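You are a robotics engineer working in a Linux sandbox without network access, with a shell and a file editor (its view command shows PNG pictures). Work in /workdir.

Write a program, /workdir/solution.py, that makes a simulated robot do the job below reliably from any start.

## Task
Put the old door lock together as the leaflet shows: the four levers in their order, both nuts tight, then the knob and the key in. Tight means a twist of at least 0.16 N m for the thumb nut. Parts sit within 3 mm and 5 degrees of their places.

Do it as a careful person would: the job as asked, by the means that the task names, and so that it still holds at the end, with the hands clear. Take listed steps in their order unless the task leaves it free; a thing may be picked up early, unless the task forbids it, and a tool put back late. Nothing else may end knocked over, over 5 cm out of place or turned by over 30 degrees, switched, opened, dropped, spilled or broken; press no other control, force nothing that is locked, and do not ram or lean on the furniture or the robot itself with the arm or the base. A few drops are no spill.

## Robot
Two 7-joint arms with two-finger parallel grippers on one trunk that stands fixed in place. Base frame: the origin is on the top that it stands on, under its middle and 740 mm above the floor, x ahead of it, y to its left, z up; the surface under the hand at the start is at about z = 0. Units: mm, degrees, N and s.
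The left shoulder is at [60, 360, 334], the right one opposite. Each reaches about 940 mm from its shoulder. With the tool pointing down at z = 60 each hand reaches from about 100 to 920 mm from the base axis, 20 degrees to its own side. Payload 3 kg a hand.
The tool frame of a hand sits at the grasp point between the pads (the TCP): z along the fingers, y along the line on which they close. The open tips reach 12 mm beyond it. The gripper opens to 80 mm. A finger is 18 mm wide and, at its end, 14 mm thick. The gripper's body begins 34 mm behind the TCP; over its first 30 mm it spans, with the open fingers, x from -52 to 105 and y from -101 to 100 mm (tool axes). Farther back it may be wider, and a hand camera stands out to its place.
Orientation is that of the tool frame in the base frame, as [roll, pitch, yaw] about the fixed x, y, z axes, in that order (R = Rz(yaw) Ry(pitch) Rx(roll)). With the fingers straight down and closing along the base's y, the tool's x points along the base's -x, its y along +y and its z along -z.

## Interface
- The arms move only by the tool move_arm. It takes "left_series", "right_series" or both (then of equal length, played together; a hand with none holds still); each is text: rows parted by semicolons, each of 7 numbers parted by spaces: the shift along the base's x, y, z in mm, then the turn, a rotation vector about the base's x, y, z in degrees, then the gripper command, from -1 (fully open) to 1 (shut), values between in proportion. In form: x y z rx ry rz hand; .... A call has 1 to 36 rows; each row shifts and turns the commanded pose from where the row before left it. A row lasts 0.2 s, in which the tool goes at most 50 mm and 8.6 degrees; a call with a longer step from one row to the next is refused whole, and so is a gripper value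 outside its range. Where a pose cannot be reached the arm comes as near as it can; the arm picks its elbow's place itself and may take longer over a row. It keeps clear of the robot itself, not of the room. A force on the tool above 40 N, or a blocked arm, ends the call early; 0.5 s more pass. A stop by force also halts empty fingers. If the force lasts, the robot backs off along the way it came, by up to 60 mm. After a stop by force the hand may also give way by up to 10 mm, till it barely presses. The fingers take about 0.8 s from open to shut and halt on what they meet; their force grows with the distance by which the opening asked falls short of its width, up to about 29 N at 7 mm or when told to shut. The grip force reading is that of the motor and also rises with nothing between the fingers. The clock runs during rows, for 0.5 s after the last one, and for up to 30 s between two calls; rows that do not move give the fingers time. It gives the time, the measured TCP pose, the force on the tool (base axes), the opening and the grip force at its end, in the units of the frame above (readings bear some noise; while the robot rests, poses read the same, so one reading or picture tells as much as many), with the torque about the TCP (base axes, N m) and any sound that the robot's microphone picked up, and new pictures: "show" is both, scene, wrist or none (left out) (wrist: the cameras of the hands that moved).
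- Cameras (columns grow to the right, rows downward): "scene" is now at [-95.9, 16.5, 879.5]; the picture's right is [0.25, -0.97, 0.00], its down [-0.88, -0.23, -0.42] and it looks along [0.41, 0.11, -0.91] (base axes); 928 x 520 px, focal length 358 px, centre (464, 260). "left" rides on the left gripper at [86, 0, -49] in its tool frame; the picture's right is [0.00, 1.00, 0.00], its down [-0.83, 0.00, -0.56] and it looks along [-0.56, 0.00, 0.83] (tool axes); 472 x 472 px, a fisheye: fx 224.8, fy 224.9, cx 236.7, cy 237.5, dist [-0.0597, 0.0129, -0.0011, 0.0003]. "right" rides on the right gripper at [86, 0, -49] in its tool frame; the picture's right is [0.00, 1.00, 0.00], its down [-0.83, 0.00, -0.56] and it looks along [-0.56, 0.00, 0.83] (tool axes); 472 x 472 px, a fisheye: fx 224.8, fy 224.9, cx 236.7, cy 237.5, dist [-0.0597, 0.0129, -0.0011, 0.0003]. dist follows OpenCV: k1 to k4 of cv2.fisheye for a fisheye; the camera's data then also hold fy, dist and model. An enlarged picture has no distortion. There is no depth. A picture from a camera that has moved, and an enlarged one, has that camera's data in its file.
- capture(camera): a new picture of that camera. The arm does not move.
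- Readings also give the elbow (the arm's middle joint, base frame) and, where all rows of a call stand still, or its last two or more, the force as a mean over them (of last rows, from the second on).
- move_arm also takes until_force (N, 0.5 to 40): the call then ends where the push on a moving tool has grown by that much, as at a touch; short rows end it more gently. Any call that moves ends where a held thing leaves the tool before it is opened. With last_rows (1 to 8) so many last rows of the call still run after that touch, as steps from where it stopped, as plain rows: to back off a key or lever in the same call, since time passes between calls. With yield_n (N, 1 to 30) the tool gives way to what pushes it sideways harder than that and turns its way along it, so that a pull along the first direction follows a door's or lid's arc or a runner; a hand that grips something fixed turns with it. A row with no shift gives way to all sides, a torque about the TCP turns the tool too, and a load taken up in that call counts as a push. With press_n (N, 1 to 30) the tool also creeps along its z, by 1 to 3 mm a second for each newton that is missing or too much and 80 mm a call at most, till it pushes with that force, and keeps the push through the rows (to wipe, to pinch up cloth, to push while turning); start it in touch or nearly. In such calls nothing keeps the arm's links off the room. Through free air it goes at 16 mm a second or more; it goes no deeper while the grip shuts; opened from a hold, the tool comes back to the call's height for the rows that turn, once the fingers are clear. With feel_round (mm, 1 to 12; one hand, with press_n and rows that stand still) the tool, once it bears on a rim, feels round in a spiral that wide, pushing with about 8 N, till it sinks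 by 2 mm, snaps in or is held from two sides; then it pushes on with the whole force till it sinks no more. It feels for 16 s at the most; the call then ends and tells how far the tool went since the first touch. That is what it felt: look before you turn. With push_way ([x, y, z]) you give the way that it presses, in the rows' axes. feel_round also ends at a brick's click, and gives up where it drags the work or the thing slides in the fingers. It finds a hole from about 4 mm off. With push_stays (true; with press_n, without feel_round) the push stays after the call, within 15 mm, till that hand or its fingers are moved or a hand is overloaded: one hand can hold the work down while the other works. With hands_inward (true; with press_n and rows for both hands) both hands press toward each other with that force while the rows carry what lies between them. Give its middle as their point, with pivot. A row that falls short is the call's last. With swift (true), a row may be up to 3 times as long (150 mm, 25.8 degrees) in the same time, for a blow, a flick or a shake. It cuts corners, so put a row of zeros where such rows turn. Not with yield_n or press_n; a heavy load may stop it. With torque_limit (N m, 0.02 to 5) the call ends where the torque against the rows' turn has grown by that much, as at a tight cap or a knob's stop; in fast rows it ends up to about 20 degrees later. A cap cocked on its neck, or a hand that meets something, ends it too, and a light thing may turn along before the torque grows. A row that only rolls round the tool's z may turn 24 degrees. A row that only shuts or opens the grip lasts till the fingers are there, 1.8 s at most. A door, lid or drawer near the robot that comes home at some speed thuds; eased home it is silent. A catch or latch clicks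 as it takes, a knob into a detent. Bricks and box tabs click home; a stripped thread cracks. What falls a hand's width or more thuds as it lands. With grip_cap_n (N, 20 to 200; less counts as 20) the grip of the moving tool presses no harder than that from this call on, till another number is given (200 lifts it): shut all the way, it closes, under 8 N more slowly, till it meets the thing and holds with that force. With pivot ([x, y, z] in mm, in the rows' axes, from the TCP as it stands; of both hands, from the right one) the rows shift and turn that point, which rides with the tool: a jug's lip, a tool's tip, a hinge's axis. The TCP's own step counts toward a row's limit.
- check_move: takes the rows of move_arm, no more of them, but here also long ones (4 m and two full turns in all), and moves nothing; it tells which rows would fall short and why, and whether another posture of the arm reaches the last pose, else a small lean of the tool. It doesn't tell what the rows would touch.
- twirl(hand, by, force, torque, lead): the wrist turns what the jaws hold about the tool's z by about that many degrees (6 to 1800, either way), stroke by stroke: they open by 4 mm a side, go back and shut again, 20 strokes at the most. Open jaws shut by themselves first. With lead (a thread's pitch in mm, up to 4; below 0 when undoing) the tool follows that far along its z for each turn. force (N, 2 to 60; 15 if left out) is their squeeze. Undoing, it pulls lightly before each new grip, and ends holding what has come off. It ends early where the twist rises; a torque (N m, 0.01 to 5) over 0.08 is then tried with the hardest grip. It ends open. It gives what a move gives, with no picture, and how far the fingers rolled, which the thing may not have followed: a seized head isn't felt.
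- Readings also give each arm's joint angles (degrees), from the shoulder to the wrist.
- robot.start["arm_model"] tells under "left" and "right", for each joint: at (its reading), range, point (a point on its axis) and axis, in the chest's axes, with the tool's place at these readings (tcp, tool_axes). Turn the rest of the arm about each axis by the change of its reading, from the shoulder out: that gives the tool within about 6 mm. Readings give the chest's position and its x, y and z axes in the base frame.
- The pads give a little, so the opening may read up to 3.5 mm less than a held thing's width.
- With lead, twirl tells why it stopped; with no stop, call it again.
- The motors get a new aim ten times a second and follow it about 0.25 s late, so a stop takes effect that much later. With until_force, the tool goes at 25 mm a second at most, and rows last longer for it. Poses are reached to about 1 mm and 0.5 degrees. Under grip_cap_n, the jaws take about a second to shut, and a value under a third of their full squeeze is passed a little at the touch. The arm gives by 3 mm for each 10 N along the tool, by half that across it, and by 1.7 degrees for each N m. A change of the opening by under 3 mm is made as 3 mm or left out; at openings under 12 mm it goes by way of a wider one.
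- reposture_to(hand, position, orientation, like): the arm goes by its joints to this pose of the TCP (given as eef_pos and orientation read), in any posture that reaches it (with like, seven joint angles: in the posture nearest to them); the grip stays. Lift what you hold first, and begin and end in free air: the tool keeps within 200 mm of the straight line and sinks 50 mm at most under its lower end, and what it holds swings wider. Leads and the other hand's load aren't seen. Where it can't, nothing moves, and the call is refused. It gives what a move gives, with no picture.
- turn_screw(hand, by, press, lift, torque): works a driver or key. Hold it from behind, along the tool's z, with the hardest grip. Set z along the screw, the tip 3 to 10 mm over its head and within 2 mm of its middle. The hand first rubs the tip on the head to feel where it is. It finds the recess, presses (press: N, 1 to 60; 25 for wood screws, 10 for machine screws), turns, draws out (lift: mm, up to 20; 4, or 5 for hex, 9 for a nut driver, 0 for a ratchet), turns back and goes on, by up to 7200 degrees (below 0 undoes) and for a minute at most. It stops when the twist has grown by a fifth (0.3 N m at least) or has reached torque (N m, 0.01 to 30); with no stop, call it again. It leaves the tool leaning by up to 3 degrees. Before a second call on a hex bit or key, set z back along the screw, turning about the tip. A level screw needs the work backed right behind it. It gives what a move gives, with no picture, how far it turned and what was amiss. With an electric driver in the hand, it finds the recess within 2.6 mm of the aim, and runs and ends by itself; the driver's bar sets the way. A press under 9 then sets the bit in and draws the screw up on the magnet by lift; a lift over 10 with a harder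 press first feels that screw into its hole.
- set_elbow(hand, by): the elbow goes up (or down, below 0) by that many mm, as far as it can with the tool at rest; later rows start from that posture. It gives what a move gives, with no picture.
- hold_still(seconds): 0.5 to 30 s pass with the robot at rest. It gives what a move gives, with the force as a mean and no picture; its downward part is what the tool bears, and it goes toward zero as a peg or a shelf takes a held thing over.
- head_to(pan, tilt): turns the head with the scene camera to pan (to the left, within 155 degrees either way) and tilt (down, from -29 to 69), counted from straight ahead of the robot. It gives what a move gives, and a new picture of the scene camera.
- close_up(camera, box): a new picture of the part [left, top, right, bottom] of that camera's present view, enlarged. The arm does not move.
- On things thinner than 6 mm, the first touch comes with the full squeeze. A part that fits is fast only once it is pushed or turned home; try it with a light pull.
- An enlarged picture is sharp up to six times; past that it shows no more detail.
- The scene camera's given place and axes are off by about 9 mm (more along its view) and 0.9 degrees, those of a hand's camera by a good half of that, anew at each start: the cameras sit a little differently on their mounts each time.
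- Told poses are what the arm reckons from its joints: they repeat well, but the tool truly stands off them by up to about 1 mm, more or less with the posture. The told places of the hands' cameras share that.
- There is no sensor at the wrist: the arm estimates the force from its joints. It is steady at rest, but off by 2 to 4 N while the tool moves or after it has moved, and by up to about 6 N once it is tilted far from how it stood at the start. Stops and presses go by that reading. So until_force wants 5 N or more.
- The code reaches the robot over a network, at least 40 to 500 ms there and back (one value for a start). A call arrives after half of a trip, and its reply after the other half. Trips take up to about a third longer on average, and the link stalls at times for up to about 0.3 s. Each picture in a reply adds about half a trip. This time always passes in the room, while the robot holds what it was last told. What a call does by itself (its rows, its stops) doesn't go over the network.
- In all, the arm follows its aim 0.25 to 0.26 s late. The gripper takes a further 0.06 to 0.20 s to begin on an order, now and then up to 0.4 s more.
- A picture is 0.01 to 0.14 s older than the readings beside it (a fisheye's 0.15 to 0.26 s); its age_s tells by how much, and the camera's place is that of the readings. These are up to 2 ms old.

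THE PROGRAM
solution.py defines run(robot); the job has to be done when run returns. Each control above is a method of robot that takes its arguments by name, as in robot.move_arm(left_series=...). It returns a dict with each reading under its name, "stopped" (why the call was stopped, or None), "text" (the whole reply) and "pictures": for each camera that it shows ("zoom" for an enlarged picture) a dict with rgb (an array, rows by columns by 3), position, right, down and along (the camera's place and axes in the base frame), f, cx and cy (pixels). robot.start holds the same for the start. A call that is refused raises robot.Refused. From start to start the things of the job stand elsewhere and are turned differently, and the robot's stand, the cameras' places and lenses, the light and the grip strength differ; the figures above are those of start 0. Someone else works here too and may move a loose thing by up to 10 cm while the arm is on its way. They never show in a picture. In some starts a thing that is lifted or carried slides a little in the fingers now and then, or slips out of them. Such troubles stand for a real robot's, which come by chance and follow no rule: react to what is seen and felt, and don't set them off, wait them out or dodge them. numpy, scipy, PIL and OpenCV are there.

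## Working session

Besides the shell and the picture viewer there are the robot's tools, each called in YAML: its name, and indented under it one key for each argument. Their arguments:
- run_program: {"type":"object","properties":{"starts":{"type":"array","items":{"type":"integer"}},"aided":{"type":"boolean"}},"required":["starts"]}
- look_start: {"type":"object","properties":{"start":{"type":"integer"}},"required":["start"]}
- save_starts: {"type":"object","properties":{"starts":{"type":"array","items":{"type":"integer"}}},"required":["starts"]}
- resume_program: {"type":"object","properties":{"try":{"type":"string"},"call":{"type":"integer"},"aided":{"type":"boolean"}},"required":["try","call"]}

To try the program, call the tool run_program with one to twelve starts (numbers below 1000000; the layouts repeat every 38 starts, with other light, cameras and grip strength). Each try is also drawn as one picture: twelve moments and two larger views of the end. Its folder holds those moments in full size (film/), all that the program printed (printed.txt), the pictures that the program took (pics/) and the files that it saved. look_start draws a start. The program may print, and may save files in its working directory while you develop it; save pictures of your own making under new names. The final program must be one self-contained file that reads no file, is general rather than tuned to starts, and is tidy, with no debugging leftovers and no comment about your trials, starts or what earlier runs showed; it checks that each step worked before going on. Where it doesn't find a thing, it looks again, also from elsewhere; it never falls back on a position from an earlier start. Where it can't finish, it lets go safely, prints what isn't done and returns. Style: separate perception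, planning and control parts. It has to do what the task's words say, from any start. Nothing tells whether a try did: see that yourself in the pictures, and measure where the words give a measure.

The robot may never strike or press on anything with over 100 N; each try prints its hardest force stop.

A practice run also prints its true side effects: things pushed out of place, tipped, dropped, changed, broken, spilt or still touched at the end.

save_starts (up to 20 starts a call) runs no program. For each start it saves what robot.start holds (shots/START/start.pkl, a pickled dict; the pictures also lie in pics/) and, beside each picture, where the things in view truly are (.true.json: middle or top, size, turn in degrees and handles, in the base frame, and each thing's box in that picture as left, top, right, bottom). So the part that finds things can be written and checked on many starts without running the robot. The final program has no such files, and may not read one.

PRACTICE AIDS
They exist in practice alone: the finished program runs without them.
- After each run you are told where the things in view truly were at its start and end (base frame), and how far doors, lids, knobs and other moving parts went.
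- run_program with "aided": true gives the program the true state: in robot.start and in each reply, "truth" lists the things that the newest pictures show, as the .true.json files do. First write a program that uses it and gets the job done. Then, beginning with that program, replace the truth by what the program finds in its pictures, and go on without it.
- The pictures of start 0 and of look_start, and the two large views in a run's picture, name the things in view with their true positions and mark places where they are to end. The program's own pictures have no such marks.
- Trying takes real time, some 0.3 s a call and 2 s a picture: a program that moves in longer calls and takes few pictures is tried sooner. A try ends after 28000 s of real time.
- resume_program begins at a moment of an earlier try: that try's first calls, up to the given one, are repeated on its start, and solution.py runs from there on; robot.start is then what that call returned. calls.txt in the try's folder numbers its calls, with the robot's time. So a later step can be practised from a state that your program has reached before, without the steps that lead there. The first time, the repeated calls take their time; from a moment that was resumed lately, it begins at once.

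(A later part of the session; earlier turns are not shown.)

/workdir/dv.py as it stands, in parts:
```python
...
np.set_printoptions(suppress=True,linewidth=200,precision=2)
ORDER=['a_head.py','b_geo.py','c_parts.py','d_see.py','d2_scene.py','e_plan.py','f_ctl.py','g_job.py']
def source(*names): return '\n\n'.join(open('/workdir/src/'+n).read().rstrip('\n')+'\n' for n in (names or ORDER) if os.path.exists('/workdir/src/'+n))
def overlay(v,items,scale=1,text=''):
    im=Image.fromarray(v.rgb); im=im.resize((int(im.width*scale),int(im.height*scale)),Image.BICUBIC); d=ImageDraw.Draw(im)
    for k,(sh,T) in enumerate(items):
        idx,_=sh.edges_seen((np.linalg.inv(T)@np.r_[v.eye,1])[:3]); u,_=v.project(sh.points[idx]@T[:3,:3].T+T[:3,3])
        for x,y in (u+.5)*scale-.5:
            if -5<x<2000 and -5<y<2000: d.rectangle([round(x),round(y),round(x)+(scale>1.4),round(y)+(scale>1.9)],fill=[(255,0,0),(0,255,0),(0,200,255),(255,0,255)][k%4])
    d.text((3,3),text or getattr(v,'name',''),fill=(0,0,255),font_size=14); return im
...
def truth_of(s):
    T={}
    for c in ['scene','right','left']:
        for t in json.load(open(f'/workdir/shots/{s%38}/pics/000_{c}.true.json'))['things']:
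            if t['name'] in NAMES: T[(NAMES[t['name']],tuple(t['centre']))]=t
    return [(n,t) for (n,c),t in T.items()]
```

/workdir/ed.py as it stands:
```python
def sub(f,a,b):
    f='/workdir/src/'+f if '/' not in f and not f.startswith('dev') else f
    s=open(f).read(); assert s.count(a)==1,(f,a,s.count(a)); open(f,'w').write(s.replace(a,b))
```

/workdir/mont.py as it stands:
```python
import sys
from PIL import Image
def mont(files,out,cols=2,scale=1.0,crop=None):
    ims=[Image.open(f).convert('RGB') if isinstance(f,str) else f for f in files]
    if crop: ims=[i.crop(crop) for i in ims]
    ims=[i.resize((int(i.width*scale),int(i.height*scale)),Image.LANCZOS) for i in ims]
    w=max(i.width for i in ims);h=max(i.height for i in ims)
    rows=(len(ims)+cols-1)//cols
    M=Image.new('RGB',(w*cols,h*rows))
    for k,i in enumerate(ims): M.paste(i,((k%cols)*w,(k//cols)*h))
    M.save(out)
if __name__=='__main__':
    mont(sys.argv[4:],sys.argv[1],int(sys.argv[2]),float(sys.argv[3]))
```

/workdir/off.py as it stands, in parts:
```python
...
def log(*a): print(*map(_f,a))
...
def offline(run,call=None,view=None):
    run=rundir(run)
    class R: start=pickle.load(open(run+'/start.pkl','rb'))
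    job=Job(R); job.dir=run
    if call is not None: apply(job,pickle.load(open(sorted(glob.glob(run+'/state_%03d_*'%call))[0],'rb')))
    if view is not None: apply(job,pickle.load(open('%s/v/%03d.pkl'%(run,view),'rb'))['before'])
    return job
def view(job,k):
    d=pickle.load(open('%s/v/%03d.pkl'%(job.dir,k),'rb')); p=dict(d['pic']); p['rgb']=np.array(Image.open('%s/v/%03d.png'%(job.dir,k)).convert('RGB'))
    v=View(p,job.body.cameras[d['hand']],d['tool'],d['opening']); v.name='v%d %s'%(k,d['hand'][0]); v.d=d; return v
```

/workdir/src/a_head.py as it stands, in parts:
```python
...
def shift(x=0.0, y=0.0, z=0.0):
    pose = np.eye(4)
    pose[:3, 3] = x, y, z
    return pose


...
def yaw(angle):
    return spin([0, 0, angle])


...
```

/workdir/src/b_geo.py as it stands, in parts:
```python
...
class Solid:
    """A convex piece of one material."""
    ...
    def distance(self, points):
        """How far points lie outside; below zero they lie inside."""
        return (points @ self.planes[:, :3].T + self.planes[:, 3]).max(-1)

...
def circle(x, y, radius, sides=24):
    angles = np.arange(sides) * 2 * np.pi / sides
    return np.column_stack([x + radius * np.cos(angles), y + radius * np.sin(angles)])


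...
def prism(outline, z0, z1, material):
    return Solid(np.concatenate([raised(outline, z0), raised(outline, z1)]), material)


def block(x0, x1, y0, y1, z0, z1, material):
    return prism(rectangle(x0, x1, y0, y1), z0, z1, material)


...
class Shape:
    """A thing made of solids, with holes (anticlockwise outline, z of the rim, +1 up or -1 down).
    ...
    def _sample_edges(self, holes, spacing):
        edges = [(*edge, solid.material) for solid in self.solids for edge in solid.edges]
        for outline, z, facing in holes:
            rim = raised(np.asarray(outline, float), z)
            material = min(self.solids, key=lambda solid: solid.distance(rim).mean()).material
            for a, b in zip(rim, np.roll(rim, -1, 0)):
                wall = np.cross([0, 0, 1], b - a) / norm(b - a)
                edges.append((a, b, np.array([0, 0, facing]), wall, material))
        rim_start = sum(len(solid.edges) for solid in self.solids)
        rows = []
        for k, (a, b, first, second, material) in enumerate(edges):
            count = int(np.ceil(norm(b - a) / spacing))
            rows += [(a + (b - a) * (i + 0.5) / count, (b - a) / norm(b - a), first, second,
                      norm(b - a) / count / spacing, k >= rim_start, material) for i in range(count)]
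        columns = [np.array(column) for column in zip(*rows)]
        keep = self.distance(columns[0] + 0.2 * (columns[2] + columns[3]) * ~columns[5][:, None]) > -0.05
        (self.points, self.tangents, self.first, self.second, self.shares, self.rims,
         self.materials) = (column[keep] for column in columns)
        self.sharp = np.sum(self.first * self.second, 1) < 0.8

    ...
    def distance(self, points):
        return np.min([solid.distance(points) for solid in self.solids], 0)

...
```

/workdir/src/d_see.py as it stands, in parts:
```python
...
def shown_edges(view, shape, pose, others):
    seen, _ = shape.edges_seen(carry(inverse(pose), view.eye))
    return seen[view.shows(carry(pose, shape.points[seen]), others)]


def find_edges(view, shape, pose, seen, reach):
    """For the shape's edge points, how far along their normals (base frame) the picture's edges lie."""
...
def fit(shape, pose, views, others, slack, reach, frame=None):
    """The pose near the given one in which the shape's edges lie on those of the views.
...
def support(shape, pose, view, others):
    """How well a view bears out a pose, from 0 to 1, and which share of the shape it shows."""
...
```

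```bash
cd /workdir; sed -n '/explored/,$p' runs/017_start19/log.txt | cut -c1-230 | head -120
```

```text
[130 v60 394s] ===== explored
[130 v60 394s] ===== dead bolt
[130 v60 394s] sits? dead bolt [171.39 229.44 -14.91  -0.35  -0.68 -73.83]
[130 v60 395s] plan dead bolt seat left <2.0 0.0 16.5 | 180.0 0.0 180.0> 0.93 2.80 [   4.65   24.07    0.92  146.35    1.59    9.19 -159.74] [ 45.67  16.92  -0.04 156.88  -0.1    6.19 -44.09]
[135 v61 404s] track dead bolt 0.92 [ 0.26  0.06 -0.86  0.64  0.09  0.21]
[136 v61 406s] approach 22 False [-0.36  0.13 -0.48 -0.24  0.06 -0.15]
[137 v62 406s] track dead bolt 0.94 [-0.06 -0.25  0.07 -0.16  0.29  0.01]
[139 v62 408s] approach 0 False [-0.03 -0.24  0.94 -0.06 -0.32 -0.16]
[140 v62 409s] gap 4.50 5
[142 v63 412s] track dead bolt 0.82 [-0.46 -0.38 -1.47  0.27  0.23  0.33]
[142 v63 412s] then seat <1.5 -0.3 18.0 | 179.7 -0.1 179.7> <327.7 88.5 16.0 | 0.0 0.0 -89.8>
[146 v65 419s] track case 0.66 [ 0.58 -0.21 -0.07  0.08 -0.07 -0.11]
[146 v65 419s] track dead bolt 0.85 [ 0.03  0.71  0.33  0.01 -0.13 -0.12]
[149 v67 424s] track case 0.61 [-0.24 -0.23  0.11 -0.06  0.07  0.01]
[149 v67 424s] track dead bolt 0.85 [-0.23  0.09  0.4   0.09  0.1   0.05]
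[149 v67 424s] aim [  0.09  -0.93 -26.36   0.08  -0.12  -0.19] grip <2.3 -0.1 17.2 | 179.7 -0.0 179.7>
[151 v67 426s] settled [ -0.01   0.07 -20.36  -0.02  -0.12  -0.19]
[151 v67 426s] ===== hover dead bolt
[152 v67 430s] stopped move_arm stopped in row 15 (left hand): the force on the tool changed by as much as was asked; the commanded pose now lies on the row's line, as far along as the tool got
[152 v67 430s] press 6 True [ 0.01 -0.37  0.46  0.02 -0.38  0.29] [-0.8, -0.1, 1.6]
[156 v69 433s] track case 0.71 [ 0.25 -0.03 -0.22  0.1   0.06  0.02]
[156 v69 434s] track dead bolt 0.89 [ 0.34 -0.34  0.17 -0.4   0.11 -0.09]
[156 v69 434s] sits? dead bolt [ 0.34 -0.34  0.17 -0.4   0.11 -0.09]
[156 v69 434s] ===== brass lever
[156 v69 434s] sits? brass lever [-12.21 378.26  -3.41   0.09   0.49  72.55]
[156 v69 434s] plan brass lever seat left <0.5 0.0 14.1 | 180.0 -30.0 180.0> 3.58 7.24 [-13.56  13.81  -0.16 158.25 -24.92  37.5   -7.37] [ 61.14  23.33  -7.73 137.95 -20.25  45.59 -18.89]
[160 v70 440s] track brass lever 1.00 [-0.36 -0.31  1.01  0.11  1.02  0.12]
[161 v70 441s] approach 22 False [-0.14  1.68 -1.19  0.05  0.    0.03]
[162 v71 442s] track brass lever 0.97 [-0.26  0.44 -0.15 -0.17 -0.67 -0.02]
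[165 v71 444s] approach 0 False [ 0.2   0.67  0.3  -0.23  0.08  0.01]
[166 v71 446s] gap 18.80 20
[168 v72 449s] track brass lever 0.87 [-0.03 -0.01 -0.84  0.13 -0.53  0.12]
[168 v72 449s] then seat <0.6 0.1 15.0 | -179.7 -30.5 179.7> <328.3 69.1 20.8 | -0.0 0.1 -89.9>
[171 v74 456s] track case 0.72 [-0.04  0.77  0.42  0.11 -0.13  0.08]
[171 v74 456s] track brass lever 0.88 [0.32 0.51 0.38 0.34 0.04 0.09]
[174 v76 462s] track case 0.63 [-0.26 -0.03  0.09 -0.09 -0.23 -0.06]
[174 v76 463s] track brass lever 0.92 [-0.28 -0.17  0.1  -0.05 -0.15 -0.06]
[174 v76 463s] aim [ -0.12  -0.59 -24.11   0.03  -0.12   0.07] grip <0.9 0.1 14.5 | -179.6 -30.2 179.6>
[180 v76 470s] settled [ -0.12   0.31 -16.91   0.03  -0.12   0.07]
[180 v76 470s] ===== hover brass lever
[181 v76 474s] press 6 False [ 0.32 -0.11  1.31 -0.03  0.12  0.33] [0.5, -0.1, 0.6]
[185 v78 477s] track case 0.69 [-0.01 -0.54  0.11 -0.04 -0.16 -0.01]
[185 v78 477s] track brass lever 0.91 [0.22 0.4  0.3  0.81 0.13 0.35]
[185 v78 477s] sits? brass lever [0.22 0.4  0.3  0.81 0.13 0.35]
[185 v78 477s] ===== steel lever
[185 v78 477s] sits? steel lever [-42.54 281.86  -7.71  -0.84   1.61  72.59]
[185 v78 478s] plan steel lever seat right <3.0 0.0 12.7 | 180.0 0.0 0.0> 2.90 3.82 [ 60.03  62.04  17.71  69.24 -19.33  52.76 -81.84] [ 58.28  26.55  -0.37 135.13  -0.61  17.96 -31.59]
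[187 v78 483s] REFUSED reposture_to was refused: it found no way there; nothing moved {'hand': 'right', 'position': [289.3799574886178, 351.6288051091601, 211.64956636596241], 'orientation': [178.81177251123066, 0.3837467678387148
[186 v78 483s] TROUBLE reposture_to was refused: it found no way there; nothing moved
[186 v78 483s] sits? steel lever [-42.54 281.86  -7.71  -0.84   1.61  72.59]
[186 v78 483s] plan steel lever seat right <3.0 0.0 12.7 | 180.0 0.0 180.0> 2.90 5.48 [ 60.03  62.07  17.71  69.19 -19.33  52.79  98.14] [  47.56   26.95    8.47  134.86  -13.19   18.52 -202.49]
[188 v78 486s] REFUSED reposture_to was refused: it found no way there; nothing moved {'hand': 'right', 'position': [289.37989902939455, 351.62861788557746, 141.64956817785264], 'orientation': [-178.8118037265005, -0.3837473752698
[187 v78 486s] TROUBLE reposture_to was refused: it found no way there; nothing moved
[187 v78 486s] sits? steel lever [-42.54 281.86  -7.71  -0.84   1.61  72.59]
[187 v78 487s] plan steel lever seat left <0.5 0.0 14.1 | 180.0 -30.0 180.0> 4.91 8.51 [  2.79  11.26   1.22 164.39 -10.37  34.73  -3.43] [ 61.38  22.99  -7.85 138.24 -20.74  45.49 -18.2 ]
[191 v79 491s] track steel lever 1.01 [0.37 0.47 2.18 0.27 0.73 0.06]
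[192 v79 493s] approach 22 False [-0.32  0.26  0.35 -0.19 -0.41 -0.36]
[193 v80 494s] track steel lever 0.97 [ 0.11  0.16 -0.04  0.27 -0.41 -0.37]
[195 v80 496s] approach 0 False [ 0.35 -0.74 -0.39  0.02  0.05  0.06]
[196 v80 497s] gap 19.00 20
[198 v81 499s] track steel lever 0.86 [-0.75  0.42  0.1   0.15 -0.71  0.27]
[198 v81 499s] then seat <1.5 -0.1 14.0 | -179.6 -30.6 179.5> <328.1 69.3 22.2 | 0.5 0.1 -89.9>
[199 v81 502s] SLIP the steel lever slipped out of the fingers stopped (left hand): the held thing left the tool; the commanded pose is now the measured one
[199 v81 502s] TROUBLE the steel lever slipped out of the fingers
[205 v83 509s] refine steel lever 0.61 <327.1 290.4 11.1 | 0.6 0.5 -39.7> [0.61 0.6  0.42 0.41 0.31 0.3 ]
[205 v83 509s] sits? steel lever [ -0.98 221.1  -10.64   0.43   0.11  50.16]
[205 v83 510s] plan steel lever seat right <3.0 0.0 12.7 | 180.0 0.0 0.0> 1.02 1.94 [ 67.2   51.37   0.24  87.93   0.26  39.99 -73.12] [ 58.28  26.55  -0.37 135.13  -0.61  17.96 -31.59]
[210 v84 517s] track steel lever 0.91 [-0.49 -1.27 -2.2  -0.75 -0.39  0.52]
[211 v84 518s] approach 22 False [0.45 0.18 0.24 0.17 0.29 0.01]
[212 v85 519s] track steel lever 0.95 [-0.2   0.17 -0.71 -0.08  0.26 -0.05]
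[219 v85 524s] approach 0 False [ 0.27 -0.22 -0.35 -0.3  -0.02  0.06]
[220 v85 525s] gap 19.00 20
[222 v86 528s] track steel lever 0.57 [-0.36  0.44 -0.43 -0.28  0.97  3.2 ]
[222 v86 528s] then seat <3.4 -0.5 13.1 | -179.2 -0.5 -3.2> <328.1 69.3 22.2 | 0.5 0.1 -89.9>
[223 v86 532s] SLIP the steel lever slipped out of the fingers stopped (right hand): the held thing left the tool; the commanded pose is now the measured one
[223 v86 532s] TROUBLE the steel lever slipped out of the fingers
[231 v88 542s] refine steel lever 0.04 <319.7 295.5 78.9 | -2.2 0.6 -33.1> [0.04]
[236 v90 550s] candidate steel lever 0.36 <143.9 348.2 17.3 | 12.8 -7.6 -91.0>
[242 v92 559s] refine steel lever 0.13 <137.2 350.9 24.1 | 5.7 -8.5 -97.0> [0.13]
[242 v92 559s] candidate steel lever 0.35 <144.9 347.7 19.0 | 2.2 -21.2 -69.3>
[242 v92 559s] candidate steel lever 0.33 <142.1 347.1 17.7 | -2.2 -16.0 -70.7>
[268 v112 591s] candidate steel lever 0.72 <340.6 75.4 26.9 | -24.6 9.9 -87.6>
[272 v114 606s] refine steel lever 0.77 <340.1 75.4 24.3 | -25.1 9.4 -87.8> [0.77 0.77 0.73 0.72 0.68 0.63]
[272 v114 606s] sits? steel lever [12.52  5.94  2.46  8.6  25.71  4.21]
[272 v114 607s] TROUBLE there is no way to grip the steel lever
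[272 v114 607s] sits? steel lever [12.52  5.94  2.46  8.6  25.71  4.21]
[272 v114 607s] TROUBLE there is no way to grip the steel lever
[272 v114 607s] sits? steel lever [12.52  5.94  2.46  8.6  25.71  4.21]
[272 v114 608s] TROUBLE there is no way to grip the steel lever
[272 v114 608s] sits? steel lever [12.52  5.94  2.46  8.6  25.71  4.21]
[272 v114 608s] TROUBLE there is no way to grip the steel lever
[272 v114 608s] sits? steel lever [12.52  5.94  2.46  8.6  25.71  4.21]
[272 v114 609s] TROUBLE there is no way to grip the steel lever
[272 v114 609s] sits? steel lever [12.52  5.94  2.46  8.6  25.71  4.21]
[272 v114 609s] TROUBLE there is no way to grip the steel lever
[273 v114 615s] ===== end
```

```bash
cd /workdir; grep -n "key" runs/017_start19/log.txt | cut -c1-150 | head; python3 - <<'E'
from dv import *
for n,t in truth_of(19):
    if n in('key','knob','nut','follower','key block'): print(t)
ims=[Image.open('runs/016_start0/v/053.png').crop((150,160,310,360)).resize((640,800),Image.BICUBIC)]
ims+=[Image.open('runs/017_start19/v/%03d.png'%k).resize((800,800),Image.BICUBIC) for k in (58,59)]
mont(ims,'/tmp/a.png',3,1)
E
```

```text
29:[111 v52 302s] candidate key block 0.81 <411.2 -238.9 1.1 | 0.3 0.2 -81.8>
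30:[111 v52 304s] candidate key 0.59 <418.2 -286.4 5.8 | -0.3 -0.1 97.3>
31:[115 v54 314s] refine key 0.43 <417.4 -286.3 5.5 | -0.1 -0.4 98.1> [0.43 0.42 0.41 0.2 ]
32:[115 v54 314s] candidate key 0.59 <418.2 -286.4 5.8 | 0.3 0.1 -82.6>
33:[115 v54 325s] candidate key 0.43 <166.1 -1.5 32.1 | -0.9 -1.3 131.4>
34:[119 v56 339s] refine key 0.18 <165.8 -4.6 26.0 | -0.9 -1.2 132.4> [0.18 0.18 0.17 0.16 0.16 0.16]
35:[119 v56 339s] candidate key 0.41 <176.7 -8.4 -2.4 | 1.7 -0.4 -53.0>
36:[123 v58 349s] refine key 0.20 <169.5 -7.5 36.0 | -1.1 0.5 139.9> [0.2  0.19 0.19 0.18 0.18 0.17]
37:[123 v58 349s] candidate key 0.40 <186.5 -17.7 -1.5 | 1.5 0.5 -53.8>
38:[123 v58 358s] candidate key 0.36 <-5.3 273.4 5.0 | 92.9 2.1 92.6>
{'name': 'brass follower', 'centre': [255.0, 15.0, 11.0], 'size': [18.0, 44.0, 21.0], 'yaw': 19.0, 'tilt': 0, 'foot_top_z': [0.0, 21.0], 'box': [23, 84, 38, 102]}
{'name': 'white door knob', 'centre': [440.0, -149.0, 33.0], 'size': [49.0, 49.0, 65.0], 'yaw': -43.0, 'tilt': 0, 'foot_top_z': [0.0, 65.0], 'box': [-1, 168, 13, 190]}
{'name': 'iron door key', 'centre': [418.0, -289.0, 43.0], 'size': [29.0, 8.0, 77.0], 'yaw': -82.0, 'tilt': 0, 'foot_top_z': [5.0, 82.0]}
{'name': 'thumb nut', 'centre': [303.0, -164.0, 8.0], 'size': [25.0, 25.0, 15.0], 'yaw': 20.0, 'tilt': 0, 'foot_top_z': [0.0, 15.0]}
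{'name': 'thumb nut', 'centre': [275.0, -253.0, 8.0], 'size': [25.0, 25.0, 15.0], 'yaw': 50.0, 'tilt': 0, 'foot_top_z': [0.0, 15.0]}
{'name': 'knob block', 'centre': [411.0, -241.0, 13.0], 'size': [160.0, 60.0, 25.0], 'yaw': -82.0, 'tilt': 0, 'foot_top_z': [0.0, 25.0], 'box': [2, 152, 14, 176]}
```

View /tmp/a.png

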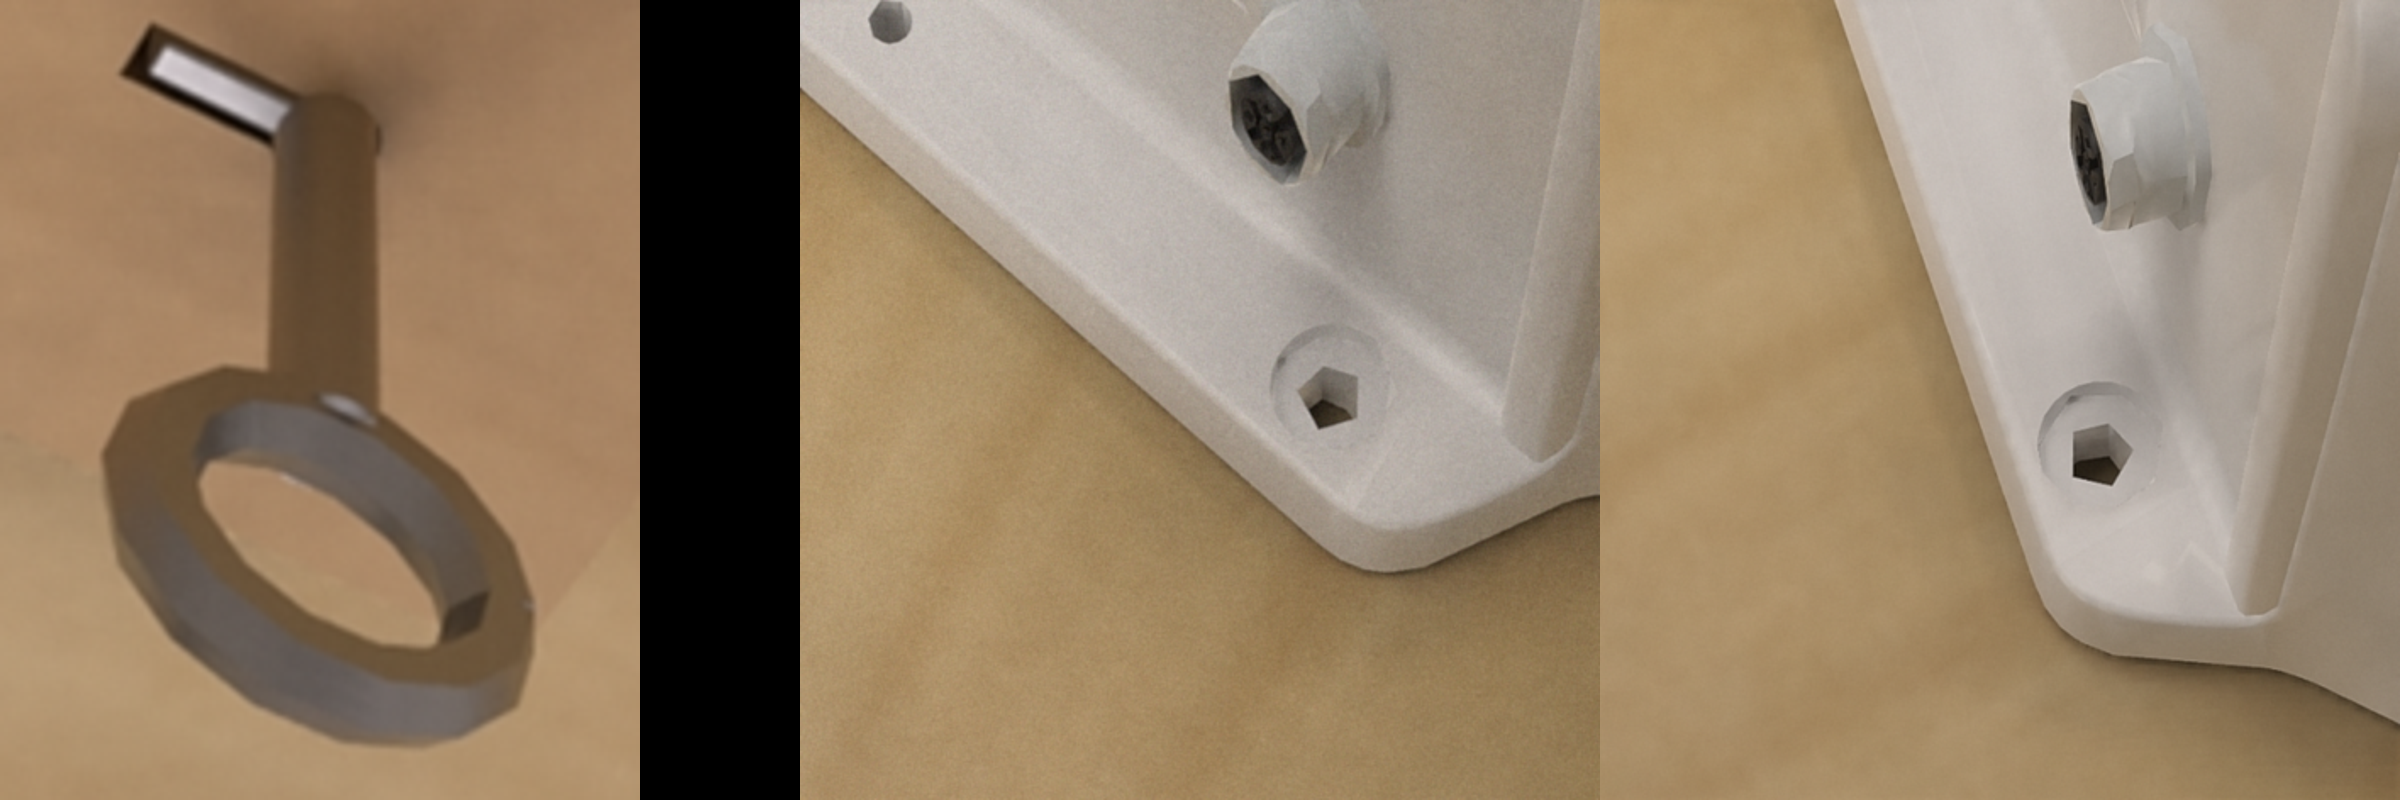

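```bash
cd /workdir; cat > t4.py <<'E'
from off import *
from scipy.optimize import minimize
def keyshape(n,ph,ro,ri,t,zc,rs,bx,bt,bz):
    a=np.radians(ph+np.arange(n+1)*360/n)[:,None]; out=np.array([ro,ro,ri,ri]); side=np.array([t,-t,-t,t])
    ring=np.stack([out*np.cos(a),side+0*a,zc+out*np.sin(a)],-1)
    so=[prism(circle(0,0,rs,16),0,zc-ro+1.5,'mirror'),block(-bx,-3,-bt,bt,5,bz,'mirror')]+[Solid(ring[k:k+2].reshape(-1,3),'mirror') for k in range(n)]
    return Shape(so,spacing=1.2)
sets=[]
for run,call,p in (('016',119,shift(384.1,-168.1,5)@yaw(-90.5)),('017',130,shift(417.4,-286.3,5)@yaw(-81.9))):
    job=offline(run,call); sets.append(([view(job,k) for k in (52,53)],p,[job.scene['key block']]))
def score(par,show=False):
    sh=keyshape(*par); r=[]; ims=[]
    for vs,p,o in sets:
        q=fit(sh,p,vs,o,(3,3,1,1,1,5),2.0)
        for v in vs:
            e=find_edges(v,sh,q,shown_edges(v,sh,q,o),0.6); r.append(np.average(e.weights*np.exp(-(e.offsets/.35)**2),weights=e.shares))
            if show: ims.append(overlay(v,[(sh,q)],2.5).crop((250,250,950,950))); log(q,support(sh,q,v,o))
    if show: mont(ims,'/tmp/a.png',2,1)
    return np.mean(r)
best=None
for n,ph in ((14,0),(14,90),(12,0),(12,15),(16,0),(16,11.25)):
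    par=[n,ph,14.3,9.5,2.4,62.5,3.2,12,1.25,19]; s=score(par); print(n,ph,s)
    if best is None or s>best[0]: best=s,par
s,par=best
for step in (0.5,0.25,0.12):
  for _ in range(2):
    for k in range(2,10):
        for d in (1,-1):
            q=list(par); q[k]+=d*step; t=score(q)
            if t>s: s,par=t,q; break
  print(s,np.array(par))
score(par,True)
E
OPENBLAS_NUM_THREADS=1 python3 t4.py
```

```text
14 0 0.360764772930224
14 90 0.3528305489899936
12 0 0.3655114582068935
12 15 0.3594039855438673
16 0 0.3348360421124977
16 11.25 0.3461195347929966
0.4297006374129896 [12.    0.   13.3   9.    2.4  63.    3.2  12.5   1.75 20.  ]
0.4807197778468132 [12.    0.   12.8   9.    2.15 62.75  3.2  12.75  1.75 20.25]
0.5156523737493182 [12.    0.   12.56  9.24  2.27 62.75  3.2  12.87  1.63 20.25]
<383.9 -167.4 4.8 | 0.0 0.3 -90.1> (np.float64(0.41583104025675377), np.float64(1.0))
<383.9 -167.4 4.8 | 0.0 0.3 -90.1> (np.float64(0.4688084488525973), np.float64(0.7584415584415585))
<417.0 -286.8 4.0 | -0.1 -0.4 -81.4> (np.float64(0.48345211789575077), np.float64(0.789272030651341))
<417.0 -286.8 4.0 | -0.1 -0.4 -81.4> (np.float64(0.5456482655207474), np.float64(0.696969696969697))
```

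View /tmp/a.png

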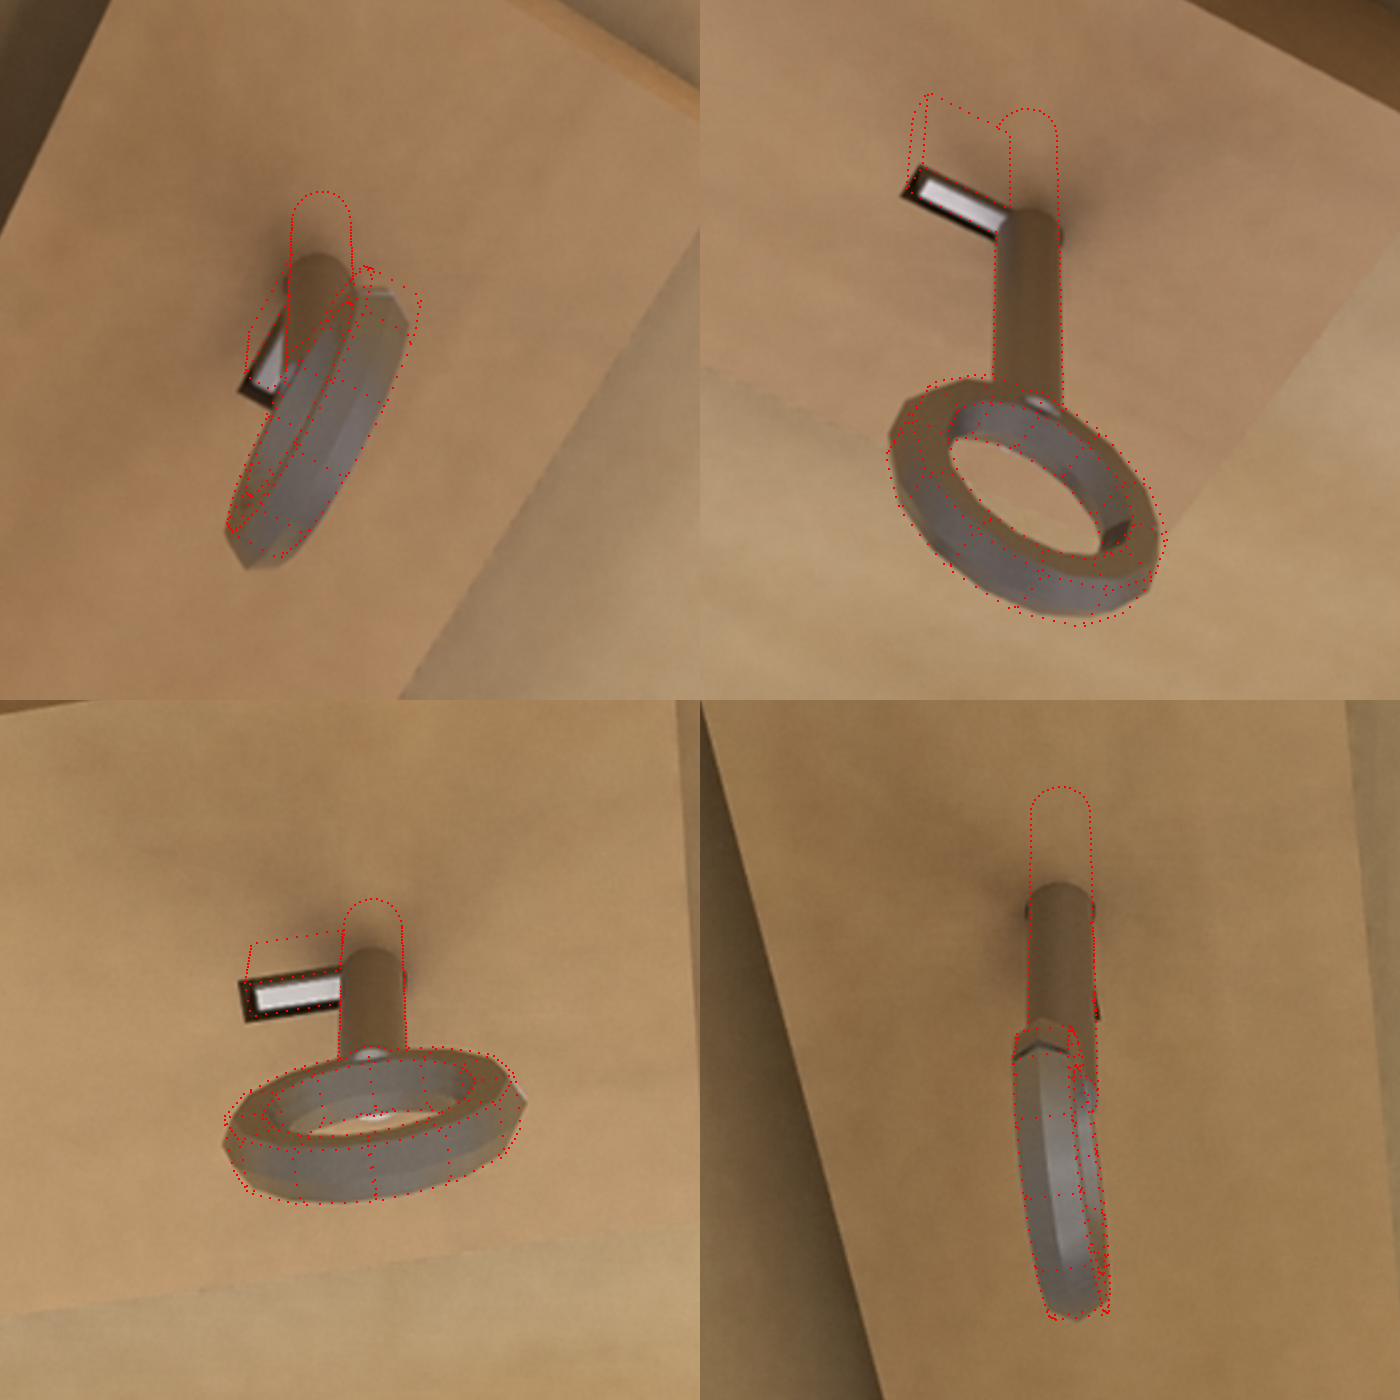

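```bash
cd /workdir; python3 - <<'E'
from ed import sub
sub('b_geo.py',"""        keep = self.distance(columns[0] + 0.2 * (columns[2] + columns[3]) * ~columns[5][:, None]) > -0.05
""","""        points, _, first, second, _, rims, _ = columns
        keep = rims | np.all([self.distance(points + a * first + b * second) > -0.05
                              for a, b in ((0.2, 0.2), (0.3, -0.15), (-0.15, 0.3))], 0)
""")
s=open('t4.py').read()
s=s.replace("out=np.array([ro,ro,ri,ri]); side=np.array([t,-t,-t,t])","R,r=(ro+ri)/2,(ro-ri)/2; out=R+r*np.array([1,.5,-.5,-1,-.5,.5]); side=t*np.array([0,1,1,0,-1,-1])")
s=s.replace("par=[n,ph,14.3,9.5,2.4,62.5,3.2,12,1.25,19]","par=[n,ph,13.2,8,2.3,62.7,3.2,12.5,1.3,19.5]").replace("((14,0),(14,90),(12,0),(12,15),(16,0),(16,11.25))","((14,0),(14,90),(12,0),(12,15),(16,0),(16,11.25),(18,0),(20,0))")
open('t4.py','w').write(s)
E
OPENBLAS_NUM_THREADS=1 python3 t4.py
```

```text
14 0 0.7388194588853048
14 90 0.7161486196282212
12 0 0.733809735475881
12 15 0.7287552682127268
16 0 0.7240604347027144
16 11.25 0.7230793055525141
18 0 0.7166457397255059
20 0 0.7080156156661805
0.762376578878814 [14.   0.  13.2  7.5  2.3 62.7  3.2 13.   1.3 20.5]
0.7790259287836205 [14.    0.   13.2   7.75  2.3  62.7   3.2  13.25  1.55 20.25]
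0.7827864770650012 [14.    0.   13.2   7.63  2.3  62.58  3.2  13.25  1.67 20.25]
<384.2 -167.6 4.8 | 0.3 -0.0 -88.9> (np.float64(0.5722972431113932), np.float64(0.9923076923076923))
<384.2 -167.6 4.8 | 0.3 -0.0 -88.9> (np.float64(0.6817200949745077), np.float64(0.7453580901856764))
<417.1 -286.6 4.4 | 0.0 -0.1 -81.4> (np.float64(0.6834667590101752), np.float64(0.7508532423208191))
<417.1 -286.6 4.4 | 0.0 -0.1 -81.4> (np.float64(0.6866240736045816), np.float64(0.7238095238095238))
```

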